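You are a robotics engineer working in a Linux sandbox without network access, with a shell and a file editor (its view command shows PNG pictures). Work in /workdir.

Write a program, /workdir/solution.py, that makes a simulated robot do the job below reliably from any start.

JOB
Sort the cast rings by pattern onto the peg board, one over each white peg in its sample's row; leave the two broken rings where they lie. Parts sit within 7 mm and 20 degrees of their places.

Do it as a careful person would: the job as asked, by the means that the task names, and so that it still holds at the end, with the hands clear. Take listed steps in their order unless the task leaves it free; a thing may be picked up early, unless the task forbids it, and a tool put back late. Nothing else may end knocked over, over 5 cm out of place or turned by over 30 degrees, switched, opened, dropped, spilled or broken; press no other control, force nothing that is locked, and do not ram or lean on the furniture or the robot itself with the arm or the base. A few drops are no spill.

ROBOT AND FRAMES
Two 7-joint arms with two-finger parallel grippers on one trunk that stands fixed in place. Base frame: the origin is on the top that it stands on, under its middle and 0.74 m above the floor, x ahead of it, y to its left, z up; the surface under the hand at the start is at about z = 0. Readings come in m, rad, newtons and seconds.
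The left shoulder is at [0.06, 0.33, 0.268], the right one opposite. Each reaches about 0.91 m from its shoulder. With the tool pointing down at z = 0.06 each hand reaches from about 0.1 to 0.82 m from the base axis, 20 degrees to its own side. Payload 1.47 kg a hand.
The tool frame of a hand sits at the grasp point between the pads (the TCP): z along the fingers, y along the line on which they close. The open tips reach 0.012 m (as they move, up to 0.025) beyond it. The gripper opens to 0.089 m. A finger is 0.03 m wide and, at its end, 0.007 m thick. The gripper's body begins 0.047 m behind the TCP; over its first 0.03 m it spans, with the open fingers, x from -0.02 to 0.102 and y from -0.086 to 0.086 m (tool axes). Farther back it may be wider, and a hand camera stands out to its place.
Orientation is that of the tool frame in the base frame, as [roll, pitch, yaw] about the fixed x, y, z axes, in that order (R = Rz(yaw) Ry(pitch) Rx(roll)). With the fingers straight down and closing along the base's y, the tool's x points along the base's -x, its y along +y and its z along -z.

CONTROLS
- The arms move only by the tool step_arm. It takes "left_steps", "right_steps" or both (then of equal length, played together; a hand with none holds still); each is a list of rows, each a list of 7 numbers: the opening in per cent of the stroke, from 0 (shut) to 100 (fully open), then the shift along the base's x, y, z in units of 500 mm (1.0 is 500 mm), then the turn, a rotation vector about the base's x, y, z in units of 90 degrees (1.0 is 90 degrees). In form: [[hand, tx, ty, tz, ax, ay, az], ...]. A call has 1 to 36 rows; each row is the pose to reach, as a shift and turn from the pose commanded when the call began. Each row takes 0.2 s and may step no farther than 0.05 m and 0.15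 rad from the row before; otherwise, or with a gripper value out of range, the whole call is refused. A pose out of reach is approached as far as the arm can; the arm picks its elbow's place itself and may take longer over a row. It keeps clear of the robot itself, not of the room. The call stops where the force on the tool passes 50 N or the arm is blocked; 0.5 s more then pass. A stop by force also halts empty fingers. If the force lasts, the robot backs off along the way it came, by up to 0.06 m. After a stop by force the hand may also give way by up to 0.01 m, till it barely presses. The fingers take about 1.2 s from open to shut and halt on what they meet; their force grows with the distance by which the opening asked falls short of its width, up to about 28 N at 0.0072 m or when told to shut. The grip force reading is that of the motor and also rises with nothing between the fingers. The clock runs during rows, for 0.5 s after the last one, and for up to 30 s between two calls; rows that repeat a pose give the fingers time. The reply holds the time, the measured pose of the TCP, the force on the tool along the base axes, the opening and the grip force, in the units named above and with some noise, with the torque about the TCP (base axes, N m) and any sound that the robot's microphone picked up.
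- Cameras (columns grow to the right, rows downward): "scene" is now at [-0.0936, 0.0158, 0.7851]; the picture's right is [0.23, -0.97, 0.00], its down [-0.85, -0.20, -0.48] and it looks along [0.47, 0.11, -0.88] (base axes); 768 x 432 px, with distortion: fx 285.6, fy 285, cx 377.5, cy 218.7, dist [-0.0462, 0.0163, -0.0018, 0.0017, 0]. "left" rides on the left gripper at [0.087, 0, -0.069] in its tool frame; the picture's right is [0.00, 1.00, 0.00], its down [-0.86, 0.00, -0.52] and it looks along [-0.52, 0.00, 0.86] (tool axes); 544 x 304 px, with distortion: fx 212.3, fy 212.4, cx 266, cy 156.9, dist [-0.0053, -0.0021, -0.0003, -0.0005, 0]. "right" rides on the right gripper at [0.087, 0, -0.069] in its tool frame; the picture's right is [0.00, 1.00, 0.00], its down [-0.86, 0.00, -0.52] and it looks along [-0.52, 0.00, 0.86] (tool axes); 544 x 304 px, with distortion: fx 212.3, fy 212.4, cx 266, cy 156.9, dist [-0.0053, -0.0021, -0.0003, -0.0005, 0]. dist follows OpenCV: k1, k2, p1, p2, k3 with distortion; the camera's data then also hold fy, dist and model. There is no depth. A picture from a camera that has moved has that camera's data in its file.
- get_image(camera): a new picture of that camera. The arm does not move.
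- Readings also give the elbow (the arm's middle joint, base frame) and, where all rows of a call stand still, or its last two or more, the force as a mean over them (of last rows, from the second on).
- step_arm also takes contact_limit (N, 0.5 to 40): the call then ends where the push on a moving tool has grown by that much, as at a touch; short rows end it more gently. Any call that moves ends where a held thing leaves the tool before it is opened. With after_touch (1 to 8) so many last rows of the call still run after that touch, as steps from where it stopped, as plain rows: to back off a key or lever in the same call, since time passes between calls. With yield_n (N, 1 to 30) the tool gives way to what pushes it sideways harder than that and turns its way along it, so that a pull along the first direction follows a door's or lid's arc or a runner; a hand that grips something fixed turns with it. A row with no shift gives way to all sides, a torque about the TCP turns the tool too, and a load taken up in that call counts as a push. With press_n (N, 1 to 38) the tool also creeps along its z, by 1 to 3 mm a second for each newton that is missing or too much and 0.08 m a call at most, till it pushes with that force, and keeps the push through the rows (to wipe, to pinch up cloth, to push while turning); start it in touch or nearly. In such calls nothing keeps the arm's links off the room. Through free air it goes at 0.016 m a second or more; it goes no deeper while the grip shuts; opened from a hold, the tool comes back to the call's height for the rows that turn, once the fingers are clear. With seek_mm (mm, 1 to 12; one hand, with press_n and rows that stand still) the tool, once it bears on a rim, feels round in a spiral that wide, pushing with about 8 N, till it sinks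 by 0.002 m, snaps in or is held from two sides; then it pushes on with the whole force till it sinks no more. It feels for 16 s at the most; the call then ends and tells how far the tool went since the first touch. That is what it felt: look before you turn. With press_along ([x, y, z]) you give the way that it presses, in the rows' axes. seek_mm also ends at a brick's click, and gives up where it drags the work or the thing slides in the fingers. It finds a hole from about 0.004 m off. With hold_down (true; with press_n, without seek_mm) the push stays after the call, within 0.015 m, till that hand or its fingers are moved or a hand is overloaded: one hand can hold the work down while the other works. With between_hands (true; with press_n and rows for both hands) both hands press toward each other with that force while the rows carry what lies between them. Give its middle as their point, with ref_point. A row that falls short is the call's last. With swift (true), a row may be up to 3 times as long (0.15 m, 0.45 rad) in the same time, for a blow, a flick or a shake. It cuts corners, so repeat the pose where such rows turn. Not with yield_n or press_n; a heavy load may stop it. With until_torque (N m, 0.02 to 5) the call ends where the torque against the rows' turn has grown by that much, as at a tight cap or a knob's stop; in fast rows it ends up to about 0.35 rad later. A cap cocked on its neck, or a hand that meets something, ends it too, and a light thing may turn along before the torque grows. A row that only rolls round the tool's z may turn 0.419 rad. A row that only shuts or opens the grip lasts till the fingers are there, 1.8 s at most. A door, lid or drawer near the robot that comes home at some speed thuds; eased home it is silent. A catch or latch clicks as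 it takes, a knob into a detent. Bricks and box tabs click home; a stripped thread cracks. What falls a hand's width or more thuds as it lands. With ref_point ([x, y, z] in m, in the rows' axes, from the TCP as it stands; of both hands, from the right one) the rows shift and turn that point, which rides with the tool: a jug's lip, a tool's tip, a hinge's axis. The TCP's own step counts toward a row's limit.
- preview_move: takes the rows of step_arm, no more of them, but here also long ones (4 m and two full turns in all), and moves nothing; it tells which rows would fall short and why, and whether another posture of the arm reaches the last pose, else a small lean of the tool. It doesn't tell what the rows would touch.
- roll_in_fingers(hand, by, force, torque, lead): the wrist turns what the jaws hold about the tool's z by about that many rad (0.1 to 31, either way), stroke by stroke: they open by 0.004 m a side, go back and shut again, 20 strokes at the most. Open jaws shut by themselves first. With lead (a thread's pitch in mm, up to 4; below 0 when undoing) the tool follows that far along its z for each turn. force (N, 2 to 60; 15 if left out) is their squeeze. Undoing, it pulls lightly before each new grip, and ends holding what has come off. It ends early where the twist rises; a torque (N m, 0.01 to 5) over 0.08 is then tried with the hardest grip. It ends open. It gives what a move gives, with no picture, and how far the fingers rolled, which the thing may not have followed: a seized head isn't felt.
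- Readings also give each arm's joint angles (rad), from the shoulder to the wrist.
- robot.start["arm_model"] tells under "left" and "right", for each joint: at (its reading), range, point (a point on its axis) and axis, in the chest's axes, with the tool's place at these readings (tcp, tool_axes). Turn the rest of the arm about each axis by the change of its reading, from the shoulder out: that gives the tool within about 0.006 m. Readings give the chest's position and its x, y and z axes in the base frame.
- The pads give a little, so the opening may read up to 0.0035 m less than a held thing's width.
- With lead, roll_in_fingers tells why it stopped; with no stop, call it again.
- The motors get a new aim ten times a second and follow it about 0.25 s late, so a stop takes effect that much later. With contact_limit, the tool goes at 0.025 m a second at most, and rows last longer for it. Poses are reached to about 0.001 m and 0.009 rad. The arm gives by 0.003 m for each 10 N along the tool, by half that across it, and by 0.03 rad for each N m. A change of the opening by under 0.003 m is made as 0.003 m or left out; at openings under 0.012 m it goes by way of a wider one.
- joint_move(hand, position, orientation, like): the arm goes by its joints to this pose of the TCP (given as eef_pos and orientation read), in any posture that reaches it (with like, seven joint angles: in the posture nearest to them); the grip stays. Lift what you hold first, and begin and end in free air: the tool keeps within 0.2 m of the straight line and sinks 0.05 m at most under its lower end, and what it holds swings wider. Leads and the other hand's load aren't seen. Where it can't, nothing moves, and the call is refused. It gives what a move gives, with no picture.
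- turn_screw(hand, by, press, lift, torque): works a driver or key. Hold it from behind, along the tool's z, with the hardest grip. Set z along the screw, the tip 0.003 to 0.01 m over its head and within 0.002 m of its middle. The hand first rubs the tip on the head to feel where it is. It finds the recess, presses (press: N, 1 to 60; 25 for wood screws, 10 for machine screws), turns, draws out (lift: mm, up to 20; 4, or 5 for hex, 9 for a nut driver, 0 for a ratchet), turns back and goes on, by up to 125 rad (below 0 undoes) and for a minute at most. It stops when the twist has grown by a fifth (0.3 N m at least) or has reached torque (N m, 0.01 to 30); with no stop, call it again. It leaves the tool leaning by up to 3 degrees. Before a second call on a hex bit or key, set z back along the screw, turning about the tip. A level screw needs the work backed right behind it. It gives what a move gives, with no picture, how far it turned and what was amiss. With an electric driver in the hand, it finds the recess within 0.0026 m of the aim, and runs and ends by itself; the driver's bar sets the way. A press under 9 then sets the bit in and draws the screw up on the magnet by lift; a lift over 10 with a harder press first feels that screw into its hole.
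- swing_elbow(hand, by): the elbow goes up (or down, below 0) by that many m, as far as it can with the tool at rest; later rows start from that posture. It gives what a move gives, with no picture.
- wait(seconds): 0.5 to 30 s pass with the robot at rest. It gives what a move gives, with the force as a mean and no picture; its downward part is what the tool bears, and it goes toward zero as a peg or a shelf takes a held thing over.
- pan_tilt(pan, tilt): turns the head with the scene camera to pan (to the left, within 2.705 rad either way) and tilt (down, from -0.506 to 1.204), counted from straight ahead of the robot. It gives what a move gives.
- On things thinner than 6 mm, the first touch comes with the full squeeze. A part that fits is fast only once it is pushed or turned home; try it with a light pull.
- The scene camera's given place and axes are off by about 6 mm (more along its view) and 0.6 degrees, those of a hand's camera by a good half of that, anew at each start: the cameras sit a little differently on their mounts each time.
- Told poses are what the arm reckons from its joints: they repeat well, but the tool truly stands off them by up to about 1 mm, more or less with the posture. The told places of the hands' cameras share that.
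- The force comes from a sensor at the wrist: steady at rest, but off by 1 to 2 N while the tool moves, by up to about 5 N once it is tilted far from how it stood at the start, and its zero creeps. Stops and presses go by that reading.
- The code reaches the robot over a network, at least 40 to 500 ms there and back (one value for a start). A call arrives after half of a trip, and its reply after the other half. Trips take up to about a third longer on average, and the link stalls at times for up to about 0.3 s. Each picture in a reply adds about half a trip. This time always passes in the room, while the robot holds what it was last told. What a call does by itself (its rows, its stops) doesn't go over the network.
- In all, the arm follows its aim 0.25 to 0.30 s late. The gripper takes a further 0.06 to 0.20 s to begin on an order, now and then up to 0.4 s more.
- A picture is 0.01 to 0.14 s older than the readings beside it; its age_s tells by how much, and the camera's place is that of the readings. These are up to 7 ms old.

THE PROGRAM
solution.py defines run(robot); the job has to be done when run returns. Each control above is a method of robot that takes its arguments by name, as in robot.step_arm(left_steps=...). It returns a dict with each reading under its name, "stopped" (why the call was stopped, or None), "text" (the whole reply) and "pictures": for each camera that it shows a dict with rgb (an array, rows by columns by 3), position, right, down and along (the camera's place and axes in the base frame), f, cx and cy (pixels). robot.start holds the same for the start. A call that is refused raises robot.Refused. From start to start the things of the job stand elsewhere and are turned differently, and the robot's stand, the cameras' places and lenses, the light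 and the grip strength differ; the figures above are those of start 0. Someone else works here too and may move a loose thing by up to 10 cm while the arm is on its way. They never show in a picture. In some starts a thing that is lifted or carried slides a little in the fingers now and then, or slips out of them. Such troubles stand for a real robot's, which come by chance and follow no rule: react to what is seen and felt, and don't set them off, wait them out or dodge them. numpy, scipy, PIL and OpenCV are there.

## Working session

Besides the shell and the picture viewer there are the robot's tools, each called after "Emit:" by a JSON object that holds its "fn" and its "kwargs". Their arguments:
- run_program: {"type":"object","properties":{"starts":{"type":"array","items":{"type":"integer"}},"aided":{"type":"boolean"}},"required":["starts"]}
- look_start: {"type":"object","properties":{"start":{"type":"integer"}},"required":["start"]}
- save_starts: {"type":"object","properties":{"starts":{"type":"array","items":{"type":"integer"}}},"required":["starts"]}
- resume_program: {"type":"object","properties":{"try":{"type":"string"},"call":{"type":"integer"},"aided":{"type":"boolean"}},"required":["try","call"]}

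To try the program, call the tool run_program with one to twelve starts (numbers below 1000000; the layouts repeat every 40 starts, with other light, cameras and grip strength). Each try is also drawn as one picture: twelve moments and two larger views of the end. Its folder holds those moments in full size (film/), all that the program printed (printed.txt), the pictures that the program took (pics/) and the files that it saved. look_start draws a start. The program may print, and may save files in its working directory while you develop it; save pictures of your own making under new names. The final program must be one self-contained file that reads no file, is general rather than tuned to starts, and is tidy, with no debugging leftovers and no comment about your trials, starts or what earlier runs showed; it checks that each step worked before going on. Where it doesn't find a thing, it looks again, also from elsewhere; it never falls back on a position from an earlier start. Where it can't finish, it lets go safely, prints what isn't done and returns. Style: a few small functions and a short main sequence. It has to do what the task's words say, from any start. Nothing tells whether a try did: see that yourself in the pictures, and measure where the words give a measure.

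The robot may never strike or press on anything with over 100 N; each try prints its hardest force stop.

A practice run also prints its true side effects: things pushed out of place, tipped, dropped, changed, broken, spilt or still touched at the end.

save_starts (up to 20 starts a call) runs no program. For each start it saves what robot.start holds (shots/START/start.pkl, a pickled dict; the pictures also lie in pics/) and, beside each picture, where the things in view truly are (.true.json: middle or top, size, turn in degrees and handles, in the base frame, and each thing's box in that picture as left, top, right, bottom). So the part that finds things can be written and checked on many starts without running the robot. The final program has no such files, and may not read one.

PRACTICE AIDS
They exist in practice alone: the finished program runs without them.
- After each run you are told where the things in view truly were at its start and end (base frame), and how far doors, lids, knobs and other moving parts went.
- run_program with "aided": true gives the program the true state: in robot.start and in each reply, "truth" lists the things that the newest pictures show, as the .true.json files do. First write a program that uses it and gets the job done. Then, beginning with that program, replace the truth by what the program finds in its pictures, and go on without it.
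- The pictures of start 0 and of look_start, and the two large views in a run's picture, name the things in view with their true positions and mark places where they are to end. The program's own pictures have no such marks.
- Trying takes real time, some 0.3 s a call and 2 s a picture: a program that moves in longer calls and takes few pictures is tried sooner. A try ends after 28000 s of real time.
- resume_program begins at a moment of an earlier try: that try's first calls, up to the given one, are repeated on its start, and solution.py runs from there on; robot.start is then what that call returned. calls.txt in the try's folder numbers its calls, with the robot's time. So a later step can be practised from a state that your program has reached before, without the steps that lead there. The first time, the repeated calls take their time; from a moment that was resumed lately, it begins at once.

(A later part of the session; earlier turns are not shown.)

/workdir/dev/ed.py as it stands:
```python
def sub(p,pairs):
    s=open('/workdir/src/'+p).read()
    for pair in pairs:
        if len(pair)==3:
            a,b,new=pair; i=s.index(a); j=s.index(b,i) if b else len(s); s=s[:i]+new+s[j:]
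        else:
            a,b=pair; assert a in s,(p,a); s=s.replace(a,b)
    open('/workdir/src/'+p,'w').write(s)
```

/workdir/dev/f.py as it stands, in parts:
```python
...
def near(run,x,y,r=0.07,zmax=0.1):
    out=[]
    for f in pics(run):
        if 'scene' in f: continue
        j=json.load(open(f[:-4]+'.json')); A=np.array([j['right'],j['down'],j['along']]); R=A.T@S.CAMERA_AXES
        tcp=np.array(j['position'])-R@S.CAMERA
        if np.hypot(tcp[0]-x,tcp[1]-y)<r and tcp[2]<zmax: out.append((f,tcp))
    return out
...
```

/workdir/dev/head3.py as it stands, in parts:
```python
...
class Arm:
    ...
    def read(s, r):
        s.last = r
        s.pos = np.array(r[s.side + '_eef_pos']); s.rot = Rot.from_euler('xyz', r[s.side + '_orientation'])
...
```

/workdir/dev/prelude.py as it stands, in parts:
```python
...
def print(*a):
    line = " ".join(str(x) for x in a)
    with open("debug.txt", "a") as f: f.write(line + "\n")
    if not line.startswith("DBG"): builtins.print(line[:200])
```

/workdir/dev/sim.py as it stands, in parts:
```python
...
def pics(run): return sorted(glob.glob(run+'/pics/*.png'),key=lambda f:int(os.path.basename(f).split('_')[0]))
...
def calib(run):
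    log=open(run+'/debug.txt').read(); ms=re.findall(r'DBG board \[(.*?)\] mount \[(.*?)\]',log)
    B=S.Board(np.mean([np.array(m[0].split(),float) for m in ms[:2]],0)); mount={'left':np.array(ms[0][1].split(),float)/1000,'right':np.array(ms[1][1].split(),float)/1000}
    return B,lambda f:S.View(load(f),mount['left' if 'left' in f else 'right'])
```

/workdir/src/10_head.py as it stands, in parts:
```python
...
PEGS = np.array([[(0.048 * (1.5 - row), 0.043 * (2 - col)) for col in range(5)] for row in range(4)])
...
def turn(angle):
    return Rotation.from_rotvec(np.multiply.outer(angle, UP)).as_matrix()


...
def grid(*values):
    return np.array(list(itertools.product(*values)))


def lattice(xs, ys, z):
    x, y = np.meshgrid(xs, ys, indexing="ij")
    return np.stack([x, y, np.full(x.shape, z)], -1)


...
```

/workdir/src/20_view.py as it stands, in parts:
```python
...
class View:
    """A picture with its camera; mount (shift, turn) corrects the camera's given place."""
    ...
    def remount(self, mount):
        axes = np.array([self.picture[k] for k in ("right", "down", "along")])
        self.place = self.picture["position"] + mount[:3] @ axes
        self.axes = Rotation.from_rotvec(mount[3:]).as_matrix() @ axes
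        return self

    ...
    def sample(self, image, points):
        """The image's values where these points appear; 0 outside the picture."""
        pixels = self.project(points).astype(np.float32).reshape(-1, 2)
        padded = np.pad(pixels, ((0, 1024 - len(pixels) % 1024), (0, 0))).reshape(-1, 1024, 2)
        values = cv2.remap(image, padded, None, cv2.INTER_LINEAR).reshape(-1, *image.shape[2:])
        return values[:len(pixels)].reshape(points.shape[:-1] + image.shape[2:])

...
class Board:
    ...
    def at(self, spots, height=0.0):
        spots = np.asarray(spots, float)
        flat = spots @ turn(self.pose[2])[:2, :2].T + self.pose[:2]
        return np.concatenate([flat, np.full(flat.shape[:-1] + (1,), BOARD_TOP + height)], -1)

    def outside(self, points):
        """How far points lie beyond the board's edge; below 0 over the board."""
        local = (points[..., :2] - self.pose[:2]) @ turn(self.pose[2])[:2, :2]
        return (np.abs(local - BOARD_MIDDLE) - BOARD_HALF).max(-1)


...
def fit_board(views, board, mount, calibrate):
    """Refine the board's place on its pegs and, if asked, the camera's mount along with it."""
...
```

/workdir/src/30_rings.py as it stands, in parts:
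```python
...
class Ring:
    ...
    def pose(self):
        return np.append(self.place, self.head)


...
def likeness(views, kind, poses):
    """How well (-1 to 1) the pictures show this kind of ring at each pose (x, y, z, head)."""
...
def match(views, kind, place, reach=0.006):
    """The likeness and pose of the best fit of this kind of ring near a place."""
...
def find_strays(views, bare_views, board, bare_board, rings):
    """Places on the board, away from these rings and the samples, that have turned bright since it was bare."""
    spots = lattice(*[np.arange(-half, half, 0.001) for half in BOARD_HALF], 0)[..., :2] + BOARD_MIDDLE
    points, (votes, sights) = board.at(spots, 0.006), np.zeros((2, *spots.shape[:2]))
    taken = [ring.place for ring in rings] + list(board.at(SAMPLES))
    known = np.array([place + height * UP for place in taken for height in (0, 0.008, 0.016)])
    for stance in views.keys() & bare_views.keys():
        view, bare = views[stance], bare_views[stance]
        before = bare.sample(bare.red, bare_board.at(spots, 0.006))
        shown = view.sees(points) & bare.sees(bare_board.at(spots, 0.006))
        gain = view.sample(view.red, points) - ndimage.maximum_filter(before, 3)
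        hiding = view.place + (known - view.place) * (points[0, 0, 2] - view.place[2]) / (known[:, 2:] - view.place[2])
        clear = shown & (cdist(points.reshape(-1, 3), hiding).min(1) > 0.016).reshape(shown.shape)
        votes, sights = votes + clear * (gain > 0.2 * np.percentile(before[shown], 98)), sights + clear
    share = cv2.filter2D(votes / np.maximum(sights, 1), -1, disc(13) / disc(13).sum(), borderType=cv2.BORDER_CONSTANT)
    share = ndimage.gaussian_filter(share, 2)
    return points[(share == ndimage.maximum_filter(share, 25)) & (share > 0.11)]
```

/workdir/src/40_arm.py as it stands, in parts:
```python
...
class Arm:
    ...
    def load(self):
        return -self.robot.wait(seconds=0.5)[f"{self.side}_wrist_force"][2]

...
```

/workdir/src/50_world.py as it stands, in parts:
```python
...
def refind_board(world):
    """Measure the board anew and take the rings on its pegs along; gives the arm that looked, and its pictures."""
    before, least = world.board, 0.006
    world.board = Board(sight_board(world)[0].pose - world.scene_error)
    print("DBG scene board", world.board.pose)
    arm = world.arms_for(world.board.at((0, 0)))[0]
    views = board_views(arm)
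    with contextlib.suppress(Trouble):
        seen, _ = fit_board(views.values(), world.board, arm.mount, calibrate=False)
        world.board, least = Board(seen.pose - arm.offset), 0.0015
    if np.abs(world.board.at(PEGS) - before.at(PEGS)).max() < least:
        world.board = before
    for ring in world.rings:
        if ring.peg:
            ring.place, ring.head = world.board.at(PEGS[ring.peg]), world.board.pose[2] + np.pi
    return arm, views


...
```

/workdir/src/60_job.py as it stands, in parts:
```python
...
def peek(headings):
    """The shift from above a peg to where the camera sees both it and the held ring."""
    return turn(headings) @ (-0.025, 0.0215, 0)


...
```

```bash
cd /workdir && cat dev/f.py dev/aims.py | head -70; cat runs/033_start26/pics/$(ls runs/033_start26/pics | grep left.json | sed -n 5p)
```

```text
# find pictures whose TCP is near (x,y): args run x y [maxz]
from sim import *
def near(run,x,y,r=0.07,zmax=0.1):
    out=[]
    for f in pics(run):
        if 'scene' in f: continue
        j=json.load(open(f[:-4]+'.json')); A=np.array([j['right'],j['down'],j['along']]); R=A.T@S.CAMERA_AXES
        tcp=np.array(j['position'])-R@S.CAMERA
        if np.hypot(tcp[0]-x,tcp[1]-y)<r and tcp[2]<zmax: out.append((f,tcp))
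    return out
if __name__=='__main__':
    for f,t in near('runs/'+sys.argv[1],*map(float,sys.argv[2:])): print(f,t)
from sim import *
rows=[]
for run in sorted(sys.argv[1:]):
    L=open(run+'/debug.txt').read().split('\n'); ms=re.findall(r'DBG board \[(.*?)\] mount \[(.*?)\]','\n'.join(L))
    print(run,'left-right board',(np.array(ms[0][0].split(),float)-np.array(ms[1][0].split(),float))*1000)
    for i,l in enumerate(L):
        if l.startswith('DBG take'): w=l.split(); side,kind=w[2],w[3]; tw=int(w[-3])
        m=re.match(r'DBG aim \((\d), (\d)\) \[(.*?)\] \[(.*?)\]',l)
        if m and m.group(4).strip():
            sh=np.array(m.group(4).split(),float).reshape(-1,2); own=m.group(3).startswith(f'({m.group(1)}, {m.group(2)})')
            n=0
            while 'DBG stop' in L[i+1+n]: n+=1
            if 'DBG put' not in L[i+1+n]: continue
            put=np.array(re.search(r'\[(.*?)\]',L[i+1+n]).group(1).split(),float)
            print(' ',side[0],kind[:3],m.group(1)+m.group(2),'%4d'%(tw%360),'own' if own else '   ','first %5.1f %5.1f'%tuple(sh[0]),'med %5.1f %5.1f'%tuple(np.median(sh,0)),'stops',n,'put %5.1f %5.1f %5.1f'%tuple(put))
{"position": [0.3668, -0.1951, 0.214], "right": [-0.9999, 0.0162, -0.0053], "down": [0.011, 0.8557, 0.5175], "along": [0.0129, 0.5174, -0.8557], "f": 212.3, "cx": 266.0, "cy": 156.9, "fy": 212.4, "dist": [-0.0053, -0.0021, -0.0003, -0.0005, 0], "model": "radial", "age_s": 0.024}
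```

```bash
cd /workdir && sed -i 's/S.CAMERA_AXES/np.array([[0, 1, 0], [-0.856, 0, -0.517], [-0.517, 0, 0.856]])/' dev/f.py && cat > dev/held.py <<'E'
# pictures taken with a ring in the fingers above the board, paired with what followed
from f import *
def held(run):
    L=open(run+'/debug.txt').read().split('\n'); ev=[]
    for i,l in enumerate(L):
        if l.startswith('DBG take'): w=l.split(); side,kind=w[2],w[3]; tw=int(w[-3])
        if l.startswith('DBG aim'):
            n=0
            while 'DBG stop' in L[i+1+n]: n+=1
            ev.append((side,kind,tw%360,n,l[8:14],L[i+1+n]))
    fs=[(f,t) for f,t in near(run,0.33,-0.05,0.3,0.075) if abs(t[2]-0.0723)<0.0015]
    B,_=calib(run)
    fs=[(f,t) for f,t in fs if B.outside(t)<0.012]
    return ev,fs
if __name__=='__main__':
    for run in sys.argv[1:]:
        ev,fs=held('runs/'+run); print(run,len(ev),len(fs))
        for e,(f,t) in zip(ev,fs): print(e[:5],f[-14:],t)
E
cd dev && cd .. && PYTHONPATH=dev python dev/held.py 033_start26 033_start22 | cut -c1-120
```

```text
Traceback (most recent call last):
  File "/workdir/dev/held.py", line 2, in <module>
    from f import *
  File "/workdir/dev/f.py", line 2, in <module>
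    from sim import *
  File "/workdir/dev/sim.py", line 2, in <module>
    from lib import *
  File "/workdir/dev/lib.py", line 3, in <module>
    import numpy as np, cv2
ModuleNotFoundError: No module named 'cv2'
```

```bash
cd /workdir && python dev/held.py 033_start26 033_start22 | cut -c1-120
```

```text
033_start26 21 21
('left', 'band', 0, 6, '(0, 0)') s/194_left.png [0.476 0.012 0.073]
('left', 'band', 135, 0, '(0, 0)') s/244_left.png [0.448 0.067 0.073]
('left', 'band', 0, 0, '(0, 1)') s/277_left.png [ 0.477 -0.031  0.073]
('left', 'band', 135, 0, '(0, 2)') s/313_left.png [ 0.448 -0.019  0.073]
('left', 'band', 0, 1, '(0, 3)') s/331_left.png [ 0.476 -0.117  0.073]
('left', 'signet', 180, 0, '(1, 0)') s/349_left.png [0.378 0.055 0.073]
('right', 'signet', 180, 0, '(1, 4)') /382_right.png [ 0.379 -0.117  0.072]
('right', 'signet', 180, 0, '(1, 3)') /399_right.png [ 0.379 -0.073  0.072]
('left', 'signet', 0, 0, '(1, 1)') s/416_left.png [ 0.428 -0.032  0.073]
('right', 'signet', 180, 1, '(1, 2)') /433_right.png [ 0.379 -0.03   0.072]
('right', 'ribbed', 180, 0, '(2, 4)') /449_right.png [ 0.331 -0.116  0.073]
('right', 'ribbed', 180, 1, '(2, 3)') /482_right.png [ 0.331 -0.074  0.072]
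('left', 'ribbed', 180, 1, '(2, 0)') s/516_left.png [0.33  0.055 0.073]
('left', 'ribbed', 0, 1, '(2, 1)') s/531_left.png [ 0.381 -0.03   0.073]
('right', 'ribbed', 180, 0, '(2, 2)') /548_right.png [ 0.331 -0.031  0.072]
('left', 'oval', 180, 1, '(3, 0)') s/565_left.png [0.282 0.056 0.073]
('right', 'oval', 180, 0, '(3, 4)') /581_right.png [ 0.283 -0.117  0.072]
('right', 'oval', 180, 1, '(3, 3)') /597_right.png [ 0.283 -0.073  0.072]
('left', 'oval', 0, 1, '(3, 1)') s/630_left.png [ 0.332 -0.031  0.073]
('right', 'oval', 0, 1, '(3, 2)') /646_right.png [ 0.334 -0.074  0.072]
('left', 'band', 270, 1, '(0, 4)') s/663_left.png [ 0.43  -0.164  0.072]
033_start22 21 22
('left', 'band', 135, 0, '(0, 0)') s/164_left.png [0.197 0.13  0.073]
('left', 'band', 90, 0, '(0, 1)') s/233_left.png [0.348 0.066 0.073]
('left', 'band', 0, 6, '(0, 2)') s/253_left.png [0.373 0.016 0.072]
('left', 'band', 0, 0, '(0, 2)') s/274_left.png [ 0.377 -0.075  0.073]
('right', 'signet', 165, 0, '(1, 4)') s/343_left.png [ 0.377 -0.074  0.073]
('right', 'signet', 0, 0, '(1, 3)') /399_right.png [ 0.285 -0.111  0.072]
('left', 'signet', 180, 0, '(1, 0)') /434_right.png [ 0.329 -0.117  0.072]
('right', 'signet', 0, 0, '(1, 2)') s/452_left.png [0.278 0.054 0.072]
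('left', 'signet', 0, 0, '(1, 1)') /469_right.png [ 0.329 -0.074  0.072]
('right', 'ribbed', 180, 6, '(2, 4)') s/486_left.png [ 0.328 -0.032  0.072]
('right', 'ribbed', 180, 0, '(2, 3)') /504_right.png [ 0.23  -0.117  0.072]
('left', 'ribbed', 0, 1, '(2, 0)') /548_right.png [ 0.23  -0.074  0.073]
('left', 'ribbed', 180, 0, '(2, 1)') s/564_left.png [0.28  0.011 0.072]
('right', 'ribbed', 180, 1, '(2, 2)') s/600_left.png [0.229 0.011 0.073]
('left', 'oval', 0, 0, '(3, 0)') /616_right.png [ 0.231 -0.032  0.073]
('right', 'oval', 180, 1, '(3, 4)') s/633_left.png [0.232 0.011 0.073]
('right', 'oval', 0, 0, '(3, 3)') /665_right.png [ 0.182 -0.117  0.072]
('left', 'oval', 180, 0, '(3, 1)') /680_right.png [ 0.233 -0.117  0.072]
('right', 'oval', 180, 1, '(3, 2)') s/697_left.png [0.181 0.011 0.073]
('left', 'band', 135, 0, '(0, 3)') /713_right.png [ 0.182 -0.03   0.072]
('right', 'band', 135, 1, '(0, 4)') s/729_left.png [ 0.348 -0.064  0.073]
```

```bash
cd /workdir && python - <<'E'
import cv2,numpy as np
fs=['033_start26/pics/194_left','033_start26/pics/277_left','033_start26/pics/331_left','033_start22/pics/274_left','033_start22/pics/343_left','033_start22/pics/253_left']
ims=[]
for f in fs:
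    im=cv2.imread('runs/'+f+'.png'); c=im[140:230,196:336]; c=cv2.resize(c,None,fx=3.5,fy=3.5,interpolation=cv2.INTER_CUBIC)
    cv2.putText(c,f[4:11]+f[-9:],(5,15),0,0.5,(0,255,255)); ims.append(c)
cv2.imwrite('pics/held.png',np.vstack([np.hstack(ims[:3]),np.hstack(ims[3:])]))
E
```

```text
(no output)
```

View /workdir/pics/held.png

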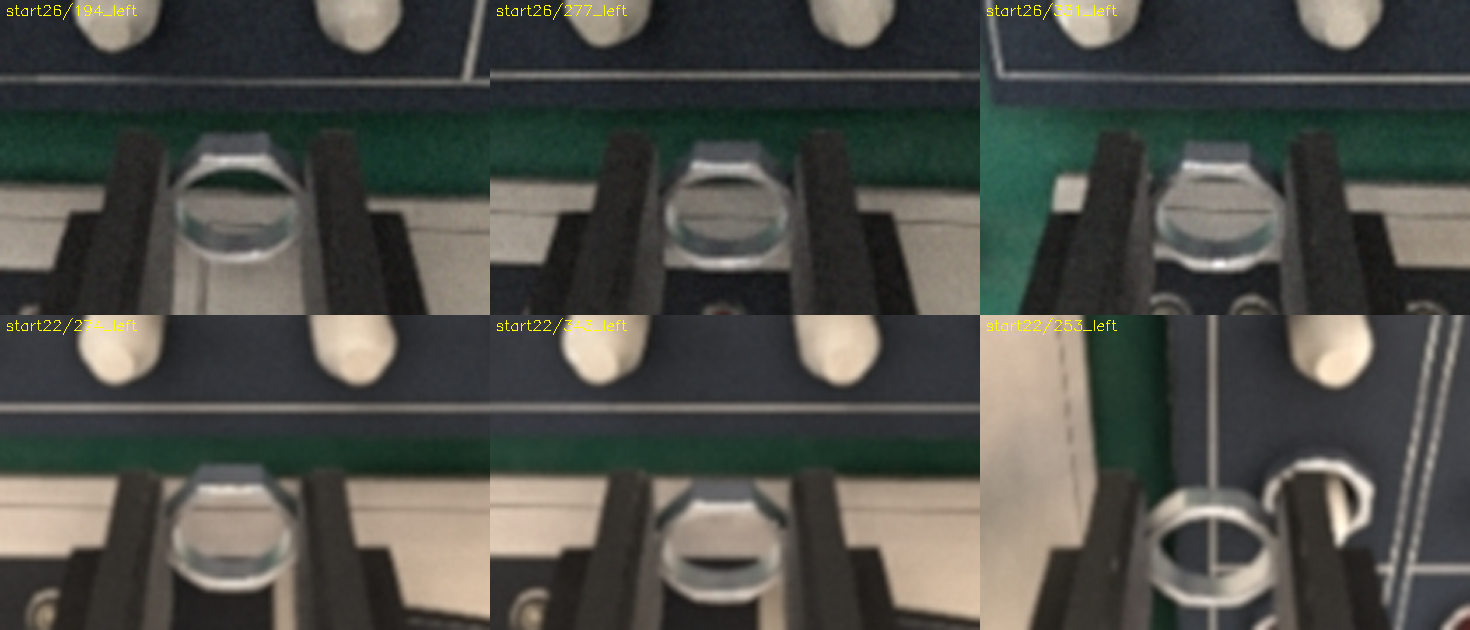

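```bash
cd /workdir && cat > dev/b.py <<'E'
from f import *
AX=np.array([[0, 1, 0], [-0.856, 0, -0.517], [-0.517, 0, 0.856]])
def tool(f):
    j=json.load(open(f[:-4]+'.json')); A=np.array([j['right'],j['down'],j['along']]); R=A.T@AX
    return np.array(j['position'])-R@S.CAMERA,R
def helds(run):
    L=open(run+'/debug.txt').read().split('\n'); ev=[]
    B,V=calib(run)
    fs=[(f,*tool(f)) for f,t in near(run,0.33,-0.05,0.3,0.075) if abs(t[2]-0.0723)<0.0015]
    k=0
    for i,l in enumerate(L):
        if l.startswith('DBG take'): w=l.split(); side,kind=w[2],w[3]; tw=np.radians(int(w[-3]))
        if l.startswith('DBG aim'):
            n=0
            while 'DBG stop' in L[i+1+n]: n+=1
            peg=int(l[9]),int(l[12]); h=B.pose[2]+np.pi+tw
            want=B.at(S.PEGS[peg])+S.peek(h)
            for j in range(k,len(fs)):
                f,t,R=fs[j]
                if side in f and np.hypot(*(t-want)[:2])<0.004:
                    k=j+1; ev.append(dict(f=f,t=t,R=R,kind=kind,tw=tw,n=n,peg=peg,V=V,head=B.pose[2]+np.pi,heading=h)); break
    return ev
if __name__=='__main__':
  rows=[]
  for run in sorted(glob.glob('runs/031*')+glob.glob('runs/033*')):
    for e in helds(run):
        v=e['V'](e['f']); base=np.append(e['t']-(0,0,0.0253),e['head'])
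        xs=np.arange(-8,8.1,0.25)/1000; ys=np.array([-0.5,0,0.5])/1000
        g=S.grid(xs,ys); P=base+np.column_stack([g@S.turn(e['heading'])[:2,:2].T,0*g])
        sc=S.likeness([v],e['kind'],P); b=sc.argmax()
        rows.append((run[5:],e['f'][-13:],e['kind'],round(np.degrees(e['tw']))%360,e['peg'],e['n'],sc[b],g[b,0]*1000,g[b,1]*1000))
  pickle.dump(rows,open('/tmp/held.pkl','wb'))
  import collections
  d=collections.defaultdict(list)
  for r in rows: d[r[2],r[3] if r[2]!='band' else r[3]%360].append(r)
  for k in sorted(d):
    a=np.array([r[6:] for r in d[k]]); print(k,len(a),'score',np.percentile(a[:,0],(0,25,50)).round(2),'dx',np.percentile(a[:,1],(0,10,50,90,100)).round(1))
  for r in rows:
    if r[5]>1 or abs(r[7])>1.6: print(*r[:6],np.round(r[6:],2))
E
python dev/b.py
```

```text
('band', 0) 33 score [0.26 0.41 0.46] dx [-1.8 -1.   0.2  1.7  3. ]
('band', 45) 1 score [0.6 0.6 0.6] dx [-1. -1. -1. -1. -1.]
('band', 90) 3 score [0.45 0.45 0.45] dx [-1.2 -1.1 -0.5 -0.3 -0.2]
('band', 135) 11 score [0.5  0.61 0.63] dx [-1.2 -0.5  0.   1.   1. ]
('band', 180) 16 score [0.55 0.63 0.73] dx [-2.2 -1.4  0.1  1.1  1.8]
('band', 225) 1 score [0.71 0.71 0.71] dx [0.2 0.2 0.2 0.2 0.2]
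('band', 270) 1 score [0.65 0.65 0.65] dx [0.2 0.2 0.2 0.2 0.2]
('band', 315) 1 score [0.75 0.75 0.75] dx [-0.2 -0.2 -0.2 -0.2 -0.2]
('oval', 0) 24 score [0.3  0.4  0.43] dx [-2.  -0.4  0.5  1.2  2.2]
('oval', 180) 39 score [0.35 0.44 0.56] dx [-3.8 -0.8  0.   1.1  2. ]
('oval', 195) 1 score [0.57 0.57 0.57] dx [0. 0. 0. 0. 0.]
('oval', 345) 2 score [0.57 0.58 0.58] dx [0.5 0.5 0.6 0.7 0.8]
('ribbed', 0) 24 score [0.14 0.19 0.21] dx [-1.  -0.5  0.4  1.2  2.2]
('ribbed', 165) 1 score [0.44 0.44 0.44] dx [0.8 0.8 0.8 0.8 0.8]
('ribbed', 180) 39 score [0.27 0.38 0.4 ] dx [-2.5 -1.   0.   0.9  1.8]
('ribbed', 345) 1 score [0.16 0.16 0.16] dx [-0.2 -0.2 -0.2 -0.2 -0.2]
('signet', 0) 16 score [0.28 0.3  0.31] dx [-1.2 -0.8  0.   0.9  2. ]
('signet', 15) 2 score [0.23 0.23 0.23] dx [0.5 0.5 0.5 0.5 0.5]
('signet', 165) 3 score [0.42 0.43 0.43] dx [-0.8 -0.4  0.8  1.2  1.2]
('signet', 180) 44 score [0.39 0.47 0.52] dx [-2.  -1.   0.5  1.9  2.2]
031_start80 /304_left.png band 180 (0, 3) 0 [ 0.68 -1.75 -0.5 ]
031_start80 /391_left.png signet 180 (1, 0) 0 [ 0.41  2.25 -0.5 ]
031_start80 /425_left.png signet 180 (1, 1) 0 [ 0.46  1.75 -0.5 ]
031_start83 /247_left.png band 0 (0, 3) 0 [ 0.47  1.75 -0.5 ]
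031_start83 /449_left.png ribbed 0 (2, 1) 1 [ 0.21  2.25 -0.5 ]
031_start85 /227_left.png band 0 (0, 1) 1 [ 0.56 -1.75 -0.5 ]
031_start85 /280_left.png band 180 (0, 4) 0 [ 0.94 -2.25 -0.5 ]
031_start85 /533_left.png oval 0 (3, 1) 0 [ 0.49 -2.   -0.5 ]
031_start86 /324_left.png band 0 (0, 3) 1 [0.38 2.25 0.  ]
031_start86 /437_left.png ribbed 180 (2, 0) 6 [ 0.38  0.25 -0.5 ]
031_start86 /546_left.png oval 180 (3, 0) 1 [ 0.5  2.  -0.5]
031_start87 /263_left.png band 0 (0, 1) 3 [ 0.48 -0.5  -0.5 ]
031_start87 /574_left.png oval 180 (3, 0) 0 [ 0.56  1.75 -0.5 ]
031_start94 656_right.png oval 180 (3, 4) 6 [ 0.66 -3.75 -0.5 ]
031_start96 /204_left.png band 180 (0, 0) 1 [0.55 1.75 0.  ]
031_start96 /330_left.png signet 180 (1, 0) 0 [ 0.46  2.   -0.5 ]
031_start96 414_right.png signet 180 (1, 2) 1 [0.42 2.   0.5 ]
031_start99 383_right.png signet 180 (1, 3) 6 [ 0.62 -2.    0.  ]
031_start99 /444_left.png signet 0 (1, 1) 0 [0.31 2.   0.5 ]
031_start99 476_right.png ribbed 0 (2, 3) 0 [0.19 1.75 0.5 ]
031_start99 /493_left.png ribbed 0 (2, 0) 6 [ 0.26 -1.   -0.5 ]
033_start22 /274_left.png band 0 (0, 2) 6 [ 0.4  3.  -0.5]
033_start22 504_right.png ribbed 180 (2, 4) 6 [ 0.5 -2.5 -0.5]
033_start22 /600_left.png ribbed 180 (2, 1) 0 [ 0.4   1.75 -0.5 ]
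033_start25 /307_left.png signet 180 (1, 0) 1 [ 0.45  2.   -0.5 ]
033_start25 /325_left.png signet 180 (1, 1) 1 [ 0.46  2.   -0.5 ]
033_start26 /194_left.png band 0 (0, 0) 6 [ 0.52  2.   -0.5 ]
033_start26 /630_left.png oval 0 (3, 1) 1 [ 0.42  1.75 -0.5 ]
033_start26 646_right.png oval 0 (3, 2) 1 [0.3  2.25 0.5 ]
```

```bash
cd /workdir && python - <<'E'
import pickle,numpy as np,collections,re,glob
rows=pickle.load(open('/tmp/held.pkl','rb'))
d=collections.defaultdict(list)
for r in rows: d[r[0],'left' in r[1]].append(r)
res=collections.defaultdict(list)
for k in sorted(d):
    m=np.median([r[7] for r in d[k]])
    print(k,'%.1f'%m,' '.join('%.1f%s'%(r[7]-m,'*' if r[5]>1 else '') for r in d[k]))
    for r in d[k]:
        if r[5]<2: res[r[2],r[3]].append(r[7]-m)
for k in sorted(res):
    if len(res[k])>5: print(k,len(res[k]),np.mean(res[k]).round(2),np.std(res[k]).round(2))
for f in sorted(glob.glob('runs/03[13]*/debug.txt')):
    L=open(f).read().split('\n'); z=[]
    for i,l in enumerate(L):
        if l.startswith('DBG aim'):
            n=0
            while 'DBG stop' in L[i+1+n]: n+=1
            z.append('%.1f'%float(re.search(r'\[(.*?)\]',L[i+1+n])[1].split()[2]))
    print(f[5:16],' '.join(z))
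E
```

```text
('031_start80', False) 0.0 -1.2 0.8 -1.2 -1.2 1.2 0.0 0.0 0.0
('031_start80', True) 0.9 0.1 -1.9 -0.9 -2.6 0.4 1.4 0.9 0.4 -0.1 -1.4 0.1 -0.4
('031_start81', False) 0.2 0.2 0.5 -0.5 0.0 -0.8 -0.2 0.2 0.5 -1.0
('031_start81', True) -0.5 1.5 0.0 1.2 -1.0 -0.5 -1.0 0.8 0.2 -1.0 -0.2 1.0
('031_start82', False) -0.2 -0.2 0.8 -0.5 -0.2 -0.2 0.8 0.5 0.2 -0.5 0.8
('031_start82', True) 0.0 -0.2 -0.2 -0.2 -0.2 1.2 0.8 0.2 -0.2 0.5 1.0
('031_start83', False) -0.2 0.2 0.0 0.8 -0.8 -0.8 1.0 -1.0 1.0 0.5 -0.2 0.0
('031_start83', True) 0.2 0.2 -1.2 1.5 0.0 0.2 -0.2 2.0 0.0 0.0
('031_start85', False) -0.2 -0.2 -0.5 -0.2 0.2 0.5 -1.0 0.2 0.8 0.5 -1.0
('031_start85', True) -0.8 0.2 -1.0 -0.5 -1.5 0.8 0.5 0.2 0.0 0.0 -1.2
('031_start86', False) 0.0 0.8 0.0 0.5 -0.5 0.0 -0.5 0.0 -0.2 0.5 -0.5 0.0
('031_start86', True) 0.8 0.8 0.8 -0.2 1.5 -0.5* 0.0 1.2 0.0 -1.2
('031_start87', False) 0.0 -0.8 -0.2 0.5 -0.2 0.2 0.0 0.0 -0.5 0.5 1.0
('031_start87', True) 0.9 -0.4 -1.4* -0.1 -0.1 -0.1 0.6 0.4 0.1 0.9 0.4
('031_start94', False) 0.1 0.1 0.1 0.4 -0.6 0.4 0.4 -0.4 0.4 -3.9* -0.1 -0.1 -0.4
('031_start94', True) 0.0 1.0 0.0 0.8 -0.2 0.2 -0.2 -0.2 1.2 0.0
('031_start96', False) 0.8 -1.2 -0.2 1.2 0.8 0.8 -0.5 -1.0 0.2
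('031_start96', True) 0.8 1.0 -0.5 0.2 0.2 0.0 1.2 0.0 0.5 0.0 0.0 -0.2 0.0
('031_start99', False) 0.1 -1.1 -0.9 -2.1* -0.1 1.6 -0.1 0.4 0.1 0.4 0.6
('031_start99', True) -0.2 -0.5 1.2 0.5 0.5 -0.8 2.2 -0.8* -0.5 1.2 -0.5
('033_start22', False) -0.4 -0.4 0.9 -0.1 -2.1* 0.6 0.1 -0.1 0.1 -0.1 0.4
('033_start22', True) 1.0 -1.5 -2.2 2.0* -1.2 0.5 0.0 0.2 0.8 -0.5 0.0 -2.2
('033_start25', False) 0.0 -0.2 0.0 0.8 -1.0 1.2 -0.5 0.8 0.2 -0.5 0.5 0.0
('033_start25', True) 1.2 -0.5 -1.5 0.2 0.8 0.8 0.0 -1.8 0.2 -1.0
('033_start26', False) 0.2 0.2 0.5 0.2 -0.2 0.0 -1.2 -1.0 -0.5 2.0
('033_start26', True) 0.5 1.5* -1.0 0.0 0.5 0.0 0.8 -0.8 0.0 0.0 0.2 1.2 -0.2
('band', 0) 30 -0.02 0.81
('band', 135) 11 -0.2 0.97
('band', 180) 16 -0.13 0.92
('oval', 0) 24 0.29 0.81
('oval', 180) 38 -0.05 0.5
('ribbed', 0) 23 0.13 0.75
('ribbed', 180) 37 -0.04 0.6
('signet', 0) 16 -0.01 0.83
('signet', 180) 43 0.17 0.65
031_start80 0.4 0.3 0.1 0.1 -0.3 -0.1 -0.1 -0.1 -0.2 0.2 0.8 0.4 3.2 0.7 0.5 0.2 0.5 0.3 -0.4 0.4
031_start81 0.0 0.6 -0.1 -0.3 0.1 0.3 0.3 -0.1 0.2 0.0 -0.1 0.0 0.0 -0.1 0.2 0.7 -0.2 0.7 -0.3 0.0
031_start82 0.1 1.2 -0.1 0.3 -0.2 0.2 0.1 0.1 0.4 0.1 0.1 0.1 0.1 -0.1 0.2 0.5 0.0 0.3 0.2 0.5
031_start83 0.1 -0.2 0.1 0.1 0.0 -0.2 0.3 0.3 0.5 -0.2 0.2 0.0 0.6 -0.1 -0.3 -0.1 0.3 0.3 0.0 -0.1
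031_start85 0.0 -0.2 0.2 0.3 0.3 -0.2 0.5 0.3 0.4 0.4 0.3 0.0 0.1 -0.1 0.2 0.0 -0.1 0.1 0.1 0.1
031_start86 0.6 0.5 0.5 0.5 0.1 0.3 0.6 0.4 0.1 12.1 -0.3 0.5 0.4 0.2 0.4 0.6 0.0 0.2 0.3 0.6
031_start87 0.3 1.1 0.1 0.5 0.2 0.1 0.0 0.6 0.3 0.2 0.1 0.3 0.0 0.4 0.0 0.2 0.6 0.5 0.5 0.3
031_start94 0.4 0.3 0.3 0.1 0.1 0.4 0.1 0.1 -0.2 0.0 0.3 0.3 -0.1 0.4 0.0 0.0 15.2 0.2 0.1 0.2 0.2
031_start96 -0.1 0.4 0.6 0.4 0.2 0.7 0.1 -0.4 0.3 0.3 0.7 0.5 0.0 0.1 0.3 0.0 -0.1 0.1 0.0 0.3
031_start99 -0.1 0.0 -0.1 -0.3 0.1 0.9 9.5 -0.2 -0.2 0.1 0.4 5.0 -0.2 0.0 0.3 0.0 0.2 0.2 0.1 0.4
033_start22 0.1 0.1 15.3 0.0 0.0 0.2 -0.1 -0.1 0.3 11.1 0.3 0.0 0.2 0.1 0.5 0.1 0.0 0.3 0.2 0.0 0.0
033_start25 0.8 0.8 0.1 1.0 0.0 0.7 1.0 0.0 -0.1 0.3 0.5 0.2 0.8 0.5 0.0 0.5 0.2 0.3 0.7 0.4
033_start26 14.7 0.5 0.2 0.5 0.6 0.3 0.4 -0.1 0.4 0.2 0.3 0.2 0.2 0.0 0.2 0.0 0.3 0.6 0.1 0.5 0.1
```

```bash
cd /workdir && ls runs/032_start25/pics | grep scene.png; ls runs/032_start26/pics | grep scene.png;  ls runs/033_start26/pics | grep scene.png; python - <<'E'
import sys; sys.path.insert(0,'dev')
from b import *
run='runs/032_start25'
for f in pics(run):
    if 'scene' in f: print(f[-14:]); continue
    t,R=tool(f)
    n=int(os.path.basename(f).split('_')[0])
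    if t[2]<0.1 and n>150 or abs(t[2]-0.144)<0.001: print(f[-14:],t,round(np.degrees(np.arctan2(R[1,0],R[0,0]))),end=' | ')
E
```

```text
000_scene.png
008_scene.png
298_scene.png
332_scene.png
409_scene.png
000_scene.png
008_scene.png
555_scene.png
000_scene.png
008_scene.png
217_scene.png
/000_scene.png
/008_scene.png
s/011_left.png [ 0.309 -0.05   0.144] 179 | s/013_left.png [ 0.308 -0.17   0.145] 179 | s/016_left.png [ 0.309 -0.05   0.144] -91 | s/018_left.png [ 0.309 -0.05   0.144] -1 | s/021_left.png [ 0.307 -0.171  0.145] -1 | /025_right.png [ 0.311 -0.043  0.144] -180 | /027_right.png [ 0.31  -0.164  0.143] 180 | /030_right.png [ 0.311 -0.044  0.144] 90 | /032_right.png [ 0.311 -0.163  0.144] 90 | /035_right.png [ 0.31  -0.044  0.144] 0 | /037_right.png [ 0.31  -0.164  0.144] 0 | s/151_left.png [0.338 0.251 0.053] -67 | s/153_left.png [0.417 0.284 0.052] -67 | s/155_left.png [0.294 0.182 0.052] -67 | s/157_left.png [0.373 0.216 0.052] -67 | s/159_left.png [0.314 0.307 0.053] -45 | s/162_left.png [0.375 0.367 0.052] -45 | s/164_left.png [0.301 0.269 0.052] -112 | s/166_left.png [0.38  0.237 0.052] -112 | s/168_left.png [0.314 0.324 0.053] -135 | s/170_left.png [0.374 0.264 0.053] -135 | s/173_left.png [0.169 0.215 0.069] -22 | s/175_left.png [0.202 0.294 0.069] -22 | s/177_left.png [0.272 0.203 0.052] -135 | s/180_left.png [0.333 0.143 0.052] -135 | s/182_left.png [0.191 0.198 0.073] 135 | s/185_left.png [0.116 0.122 0.073] 135 | s/187_left.png [0.244 0.046 0.081] 135 | s/189_left.png [ 0.169 -0.028  0.081] 135 | s/192_left.png [0.401 0.21  0.073] 31 | s/199_left.png [ 0.427 -0.038  0.073] -180 | s/213_left.png [0.483 0.194 0.073] -95 | s/220_left.png [ 0.423 -0.036  0.072] -90 | s/232_left.png [0.143 0.163 0.076] -54 | s/244_left.png [0.116 0.123 0.07 ] -45 | s/246_left.png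 [0.176 0.183 0.07 ] -45 | /250_right.png [0.231 0.237 0.072] -27 | /256_right.png [ 0.435 -0.1    0.072] -135 | s/267_left.png [0.389 0.292 0.072] 35 | s/274_left.png [ 0.427 -0.169  0.073] -180 | /298_scene.png
/300_right.png [ 0.311 -0.043  0.144] 180 | /302_right.png [ 0.311 -0.162  0.144] 180 | /304_right.png [ 0.311 -0.044  0.144] 90 | /306_right.png [ 0.311 -0.164  0.144] 90 | /308_right.png [ 0.31  -0.043  0.144] 0 | /310_right.png [ 0.31  -0.163  0.144] 0 | s/314_left.png [0.432 0.227 0.052] 90 | s/316_left.png [0.346 0.228 0.053] 90 | /319_right.png [ 0.26  -0.19   0.072] 180 | /332_scene.png
/334_right.png [ 0.311 -0.046  0.144] -179 | /336_right.png [ 0.313 -0.166  0.144] -179 | /338_right.png [ 0.31  -0.047  0.144] 91 | /340_right.png [ 0.313 -0.166  0.144] 91 | /342_right.png [ 0.31  -0.045  0.144] 1 | /344_right.png [ 0.312 -0.166  0.144] 1 | /346_right.png [0.18  0.118 0.072] 125 | /353_right.png [ 0.427 -0.17   0.072] -180 | s/363_left.png [0.259 0.13  0.073] 23 | s/370_left.png [0.327 0.002 0.073] 0 | s/381_left.png [0.318 0.197 0.073] 30 | s/388_left.png [ 0.327 -0.04   0.072] 0 | /409_scene.png
/411_right.png [ 0.31  -0.047  0.144] -179 | /413_right.png [ 0.312 -0.167  0.144] -179 | /415_right.png [ 0.31  -0.047  0.144] 91 | /417_right.png [ 0.311 -0.167  0.144] 91 | /419_right.png [ 0.309 -0.047  0.144] 1 | /421_right.png [ 0.311 -0.167  0.144] 1 | s/424_left.png [0.333 0.122 0.052] 68 | s/426_left.png [0.255 0.155 0.053] 67 | /430_right.png [ 0.298 -0.38   0.072] -176 | /436_right.png [ 0.328 -0.17   0.072] 0 | /445_right.png [ 0.383 -0.407  0.072] -115 | /451_right.png [ 0.329 -0.127  0.073] 0 | /462_right.png [ 0.459 -0.339  0.073] 119 | /469_right.png [ 0.334 -0.078  0.072] -15 | /478_right.png [ 0.359 -0.264  0.072] -47 | /485_right.png [ 0.28  -0.17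   0.073] 0 | /494_right.png [ 0.368 -0.35   0.072] 127 | /500_right.png [ 0.281 -0.127  0.072] 0 | s/511_left.png [0.161 0.055 0.073] -24 | s/517_left.png [ 0.33  -0.041  0.072] -180 | /527_right.png [ 0.21  -0.347  0.076] 1 | /540_right.png [ 0.364 -0.404  0.052] 112 | /542_right.png [ 0.286 -0.436  0.052] 112 | s/545_left.png [0.417 0.147 0.073] -141 | s/551_left.png [ 0.33  -0.085  0.073] -180 | /562_right.png [ 0.301 -0.362  0.072] 41 | /568_right.png [ 0.28  -0.085  0.072] 0 | s/578_left.png [0.356 0.14  0.073] 115 | s/585_left.png [0.231 0.001 0.073] 0 | /595_right.png [ 0.27  -0.306  0.075] 20 | /606_right.png [ 0.364 -0.404  0.052] 113 | /608_right.png [ 0.286 -0.436  0.052] 113 | /610_right.png [ 0.288 -0.425  0.072] 12 | /617_right.png [ 0.232 -0.17   0.072] 0 | /626_right.png [ 0.423 -0.253  0.072] 178 | /632_right.png [ 0.276 -0.176  0.072] 165 | s/642_left.png [0.299 0.249 0.072] -110 | s/649_left.png [ 0.282 -0.085  0.073] 180 | /659_right.png [ 0.3   -0.36   0.072] 19 | /665_right.png [ 0.232 -0.084  0.072] 0 | s/675_left.png [0.393 0.293 0.072] 124 | s/683_left.png [ 0.422 -0.167  0.073] -90 | s/695_left.png [0.315 0.194 0.073] 29 | s/701_left.png [ 0.327 -0.04   0.073] 0 | 
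```

```bash
cd /workdir && cat > dev/c.py <<'E'
from b import *
run='runs/032_start25'
P=lambda ns:{i:S.View(load(f'{run}/pics/{n:03d}_right.png')) for i,n in enumerate(ns)}
bare=P([25,27,30,32,35,37]); now=P([300,302,304,306,308,310])
B,m=S.fit_board(bare.values(),S.Board(np.array([0.329,-0.103,0.0])),np.zeros(6),True)
for v in now.values(): v.remount(m)
B2,_=S.fit_board(now.values(),B,m,False)
rings=[S.Ring(B.at(S.PEGS[0,c]),0,'band',(0,c)) for c in range(3)]
print(S.find_strays(now,bare,B,B,rings))
pts=S.lattice(np.arange(0.45,0.2,-0.0006),np.arange(0.1,-0.24,-0.0006),0.02)
rows=[np.hstack([v[i].sample(v[i].rgb*v[i].usable[...,None],pts) for i in (1,3,5)]) for v in (bare,now)]
cv2.imwrite('pics/st.png',np.vstack(rows)[...,::-1])
E
python dev/c.py
```

```text
DBG board [ 0.33  -0.103  0.001] mount [ 2.744  0.753  8.547 -1.891  5.791 -2.171] misfit 0.16055258555362428 [10, 10, 8, 12, 10, 13]
DBG board [ 0.33  -0.102 -0.   ] mount [] misfit 0.1921797715665008 [10, 10, 8, 12, 10, 12]
[[ 0.259 -0.191  0.02 ]][ WARN:0@4.165] global loadsave.cpp:1063 imwrite_ Unsupported depth image for selected encoder is fallbacked to CV_8U.
```

View /workdir/pics/st.png

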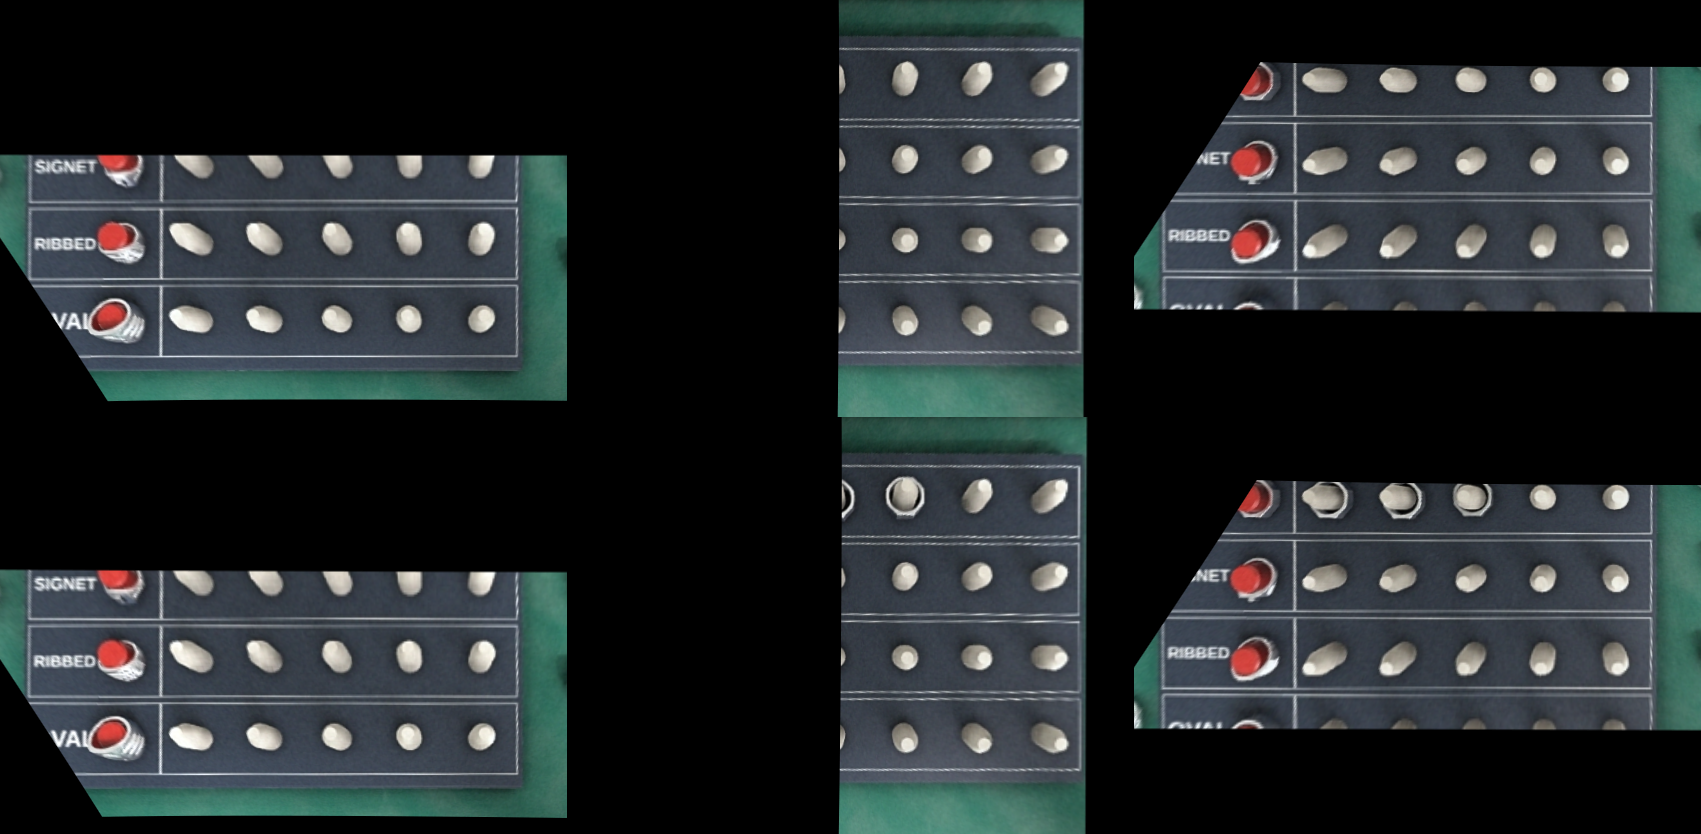

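```bash
cd /workdir && python - <<'E'
import sys; sys.path.insert(0,'dev')
from ed import sub
sub('30_rings.py', [("        before = bare.sample(bare.red, bare_board.at(spots, 0.006))\n","        before = ndimage.maximum_filter(bare.sample(bare.red, bare_board.at(spots, 0.006)), 3)\n"),
("        gain = view.sample(view.red, points) - ndimage.maximum_filter(before, 3)\n",
"""        white = np.percentile(before[shown], 98)
        fresh = (before < 0.5 * white) & (view.sample(view.red, points) > before + 0.2 * white)
"""),
("votes + clear * (gain > 0.2 * np.percentile(before[shown], 98)), sights + clear","votes + clear * fresh, sights + clear"),
("that have turned bright since it was bare","that were dark when it was bare and are bright now")])
E
sed -n '/^def find_strays/,/^# ---/p' src/30_rings.py; python dev/c.py 2>/dev/null | tail -1
cat > dev/strays.py <<'E'
# replay the stray search of drop runs: old against new rule
from b import *
import types
OLD=types.ModuleType('OLD'); sys.modules['OLD']=OLD
exec(''.join(open(f).read() for f in sorted(glob.glob('/workdir/src_bak/*.py'))).replace('for ring in rings for height in (0, 0.008, 0.016)], (-1, 3))','for ring in rings for height in (0, 0.008, 0.016)], (-1, 3))'),OLD.__dict__)
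for run in sys.argv[1:]:
    run='runs/'+run; B,V=calib(run); fs=pics(run); groups=[]; cur=None
    for f in fs[3:]:
        if 'scene' in f: cur=[]; groups.append(cur); continue
        t,R=tool(f)
        if abs(t[2]-0.144)<0.0012 and B.outside(t)<0 and abs(R[2,0])<0.02 and cur is not None:
            h=round(np.degrees(np.arctan2(R[1,0],R[0,0]))/90)%4; cur.append((('left' in f,h,t[1]>B.pose[1]),f))
        elif len(groups)>1: cur=None
    bare={k:V(f) for k,f in groups[0][::-1]}
    L=open(run+'/debug.txt').read().split('\n'); seated={}; g=0; b=B
    for i,l in enumerate(L):
        m=re.match(r'DBG seated \((\d), (\d)\) (.*)',l)
        if m and float(m[3])>0.7: seated[int(m[1]),int(m[2])]=1
        if l.startswith('DBG scene board'):
            g+=1
            if g>=len(groups): break
            rings=[S.Ring(B.at(S.PEGS[p]),0,'band',p) for p in seated]
            now={k:V(f) for k,f in groups[g]}
            print(run[5:],g,len(now),'old',OLD.find_strays(now,bare,B,B,rings)[:,:2].round(3).tolist(),'new',S.find_strays(now,bare,B,B,rings)[:,:2].round(3).tolist())
E
python dev/strays.py 029_start50 029_start57 028_start52 033_start22 031_start94 031_start99 033_start26
```

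```text
def find_strays(views, bare_views, board, bare_board, rings):
    """Places on the board, away from these rings and the samples, that were dark when it was bare and are bright now."""
    spots = lattice(*[np.arange(-half, half, 0.001) for half in BOARD_HALF], 0)[..., :2] + BOARD_MIDDLE
    points, (votes, sights) = board.at(spots, 0.006), np.zeros((2, *spots.shape[:2]))
    taken = [ring.place for ring in rings] + list(board.at(SAMPLES))
    known = np.array([place + height * UP for place in taken for height in (0, 0.008, 0.016)])
    for stance in views.keys() & bare_views.keys():
        view, bare = views[stance], bare_views[stance]
        before = ndimage.maximum_filter(bare.sample(bare.red, bare_board.at(spots, 0.006)), 3)
        shown = view.sees(points) & bare.sees(bare_board.at(spots, 0.006))
        white = np.percentile(before[shown], 98)
        fresh = (before < 0.5 * white) & (view.sample(view.red, points) > before + 0.2 * white)
        hiding = view.place + (known - view.place) * (points[0, 0, 2] - view.place[2]) / (known[:, 2:] - view.place[2])
        clear = shown & (cdist(points.reshape(-1, 3), hiding).min(1) > 0.016).reshape(shown.shape)
        votes, sights = votes + clear * fresh, sights + clear
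    share = cv2.filter2D(votes / np.maximum(sights, 1), -1, disc(13) / disc(13).sum(), borderType=cv2.BORDER_CONSTANT)
    share = ndimage.gaussian_filter(share, 2)
    return points[(share == ndimage.maximum_filter(share, 25)) & (share > 0.11)]


[]
029_start50 1 6 old [[0.319, -0.207]] new [[0.319, -0.207]]
029_start50 2 6 old [[0.358, -0.039]] new [[0.358, -0.039]]
029_start50 3 6 old [[0.288, -0.189]] new [[0.288, -0.189]]
029_start50 4 6 old [] new []
029_start50 5 6 old [[0.282, -0.145]] new [[0.282, -0.145]]
029_start57 1 6 old [[0.384, 0.074]] new [[0.385, 0.074]]
029_start57 2 6 old [[0.352, -0.137]] new [[0.352, -0.137]]
029_start57 3 6 old [[0.331, 0.029]] new [[0.331, 0.029]]
029_start57 4 6 old [[0.326, -0.101]] new [[0.326, -0.101]]
029_start57 5 6 old [[0.238, 0.053]] new [[0.238, 0.053]]
029_start57 6 6 old [] new []
029_start57 7 6 old [[0.396, 0.096]] new []
028_start52 1 6 old [[0.475, -0.005]] new [[0.475, -0.005]]
028_start52 2 6 old [[0.432, -0.004]] new [[0.432, -0.004]]
028_start52 3 6 old [[0.374, -0.155]] new [[0.375, -0.155]]
028_start52 4 6 old [] new []
028_start52 5 6 old [[0.336, -0.087]] new [[0.336, -0.087]]
028_start52 6 6 old [[0.329, 0.094]] new [[0.329, 0.094]]
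028_start52 7 6 old [[0.329, 0.094]] new [[0.329, 0.094]]
028_start52 8 6 old [[0.329, 0.094]] new [[0.329, 0.094]]
028_start52 9 6 old [[0.329, 0.094]] new [[0.329, 0.094]]
028_start52 10 6 old [[0.329, 0.094]] new [[0.329, 0.094]]
028_start52 11 6 old [[0.329, 0.094]] new [[0.33, 0.094]]
033_start22 1 6 old [] new []
031_start94 1 6 old [] new []
031_start99 1 6 old [] new []
033_start26 1 6 old [] new []
```

```bash
cd /workdir && cat > dev/bands.py <<'E'
# close-up pictures of each ring with known truth
from b import *
out=[]
for run in sorted(glob.glob('runs/01[3-9]_start*')+glob.glob('runs/0[2-9]*_start*')):
    if not os.path.exists(run+'/debug.txt'): continue
    st=int(run.split('start')[-1])%40; log=open(run+'/debug.txt').read()
    if 'DBG take' not in log or not os.path.exists(f'shots/{st}'): continue
    th={tuple(t['centre']):t for f in glob.glob(f'/workdir/shots/{st}/pics/*.true.json') for t in json.load(open(f))['things']}
    calls=[l.split() for l in open(run+'/calls.txt')]; first=[int(c[0]) for c in calls if c[-1]=='step_arm' and int(c[0])>6][0]
    ms=re.findall(r'DBG board \[(.*?)\] mount \[(.*?)\]',log)
    mount={'left':np.array(ms[0][1].split(),float)/1000,'right':np.array(ms[1][1].split(),float)/1000}
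    fs=[(f,*tool(f)) for f in pics(run) if 'scene' not in f and 0<int(os.path.basename(f).split('_')[0])<first]
    for c,t in th.items():
        if 'ring' not in t['name']: continue
        sel=[]
        for f,p,R in fs:
            v=R.T@(np.array([*c[:2],0.006])-p-R@S.CAMERA)
            if v[2]>0 and min(abs(v[2]-d) for d in (0.115,0.144,0.184))<0.005 and min(abs(v[1]/v[2]-s) for s in (0,.37,-.37,.6,-.6))<0.05 and min(abs(v[0]/v[2]-s) for s in (-.2,-.5,-.15))<0.05: sel.append(f)
        if sel: out.append(dict(run=run,kind=t['name'].split()[1],c=c,yaw=np.radians(t['yaw']),fs=sel,mounts=[mount['left' if 'left' in f else 'right'] for f in sel]))
pickle.dump(out,open('/tmp/close.pkl','wb'))
import collections; print(collections.Counter((o['kind'],len(o['fs'])) for o in out))
E
python dev/bands.py
```

```text
Counter({('ribbed', 2): 129, ('signet', 2): 125, ('band', 2): 104, ('oval', 2): 45, ('ribbed', 3): 32, ('signet', 3): 18, ('ribbed', 4): 14, ('oval', 3): 13, ('band', 3): 11, ('band', 1): 10, ('signet', 4): 7, ('ribbed', 1): 7, ('signet', 1): 6, ('ribbed', 5): 2, ('signet', 5): 1})
```

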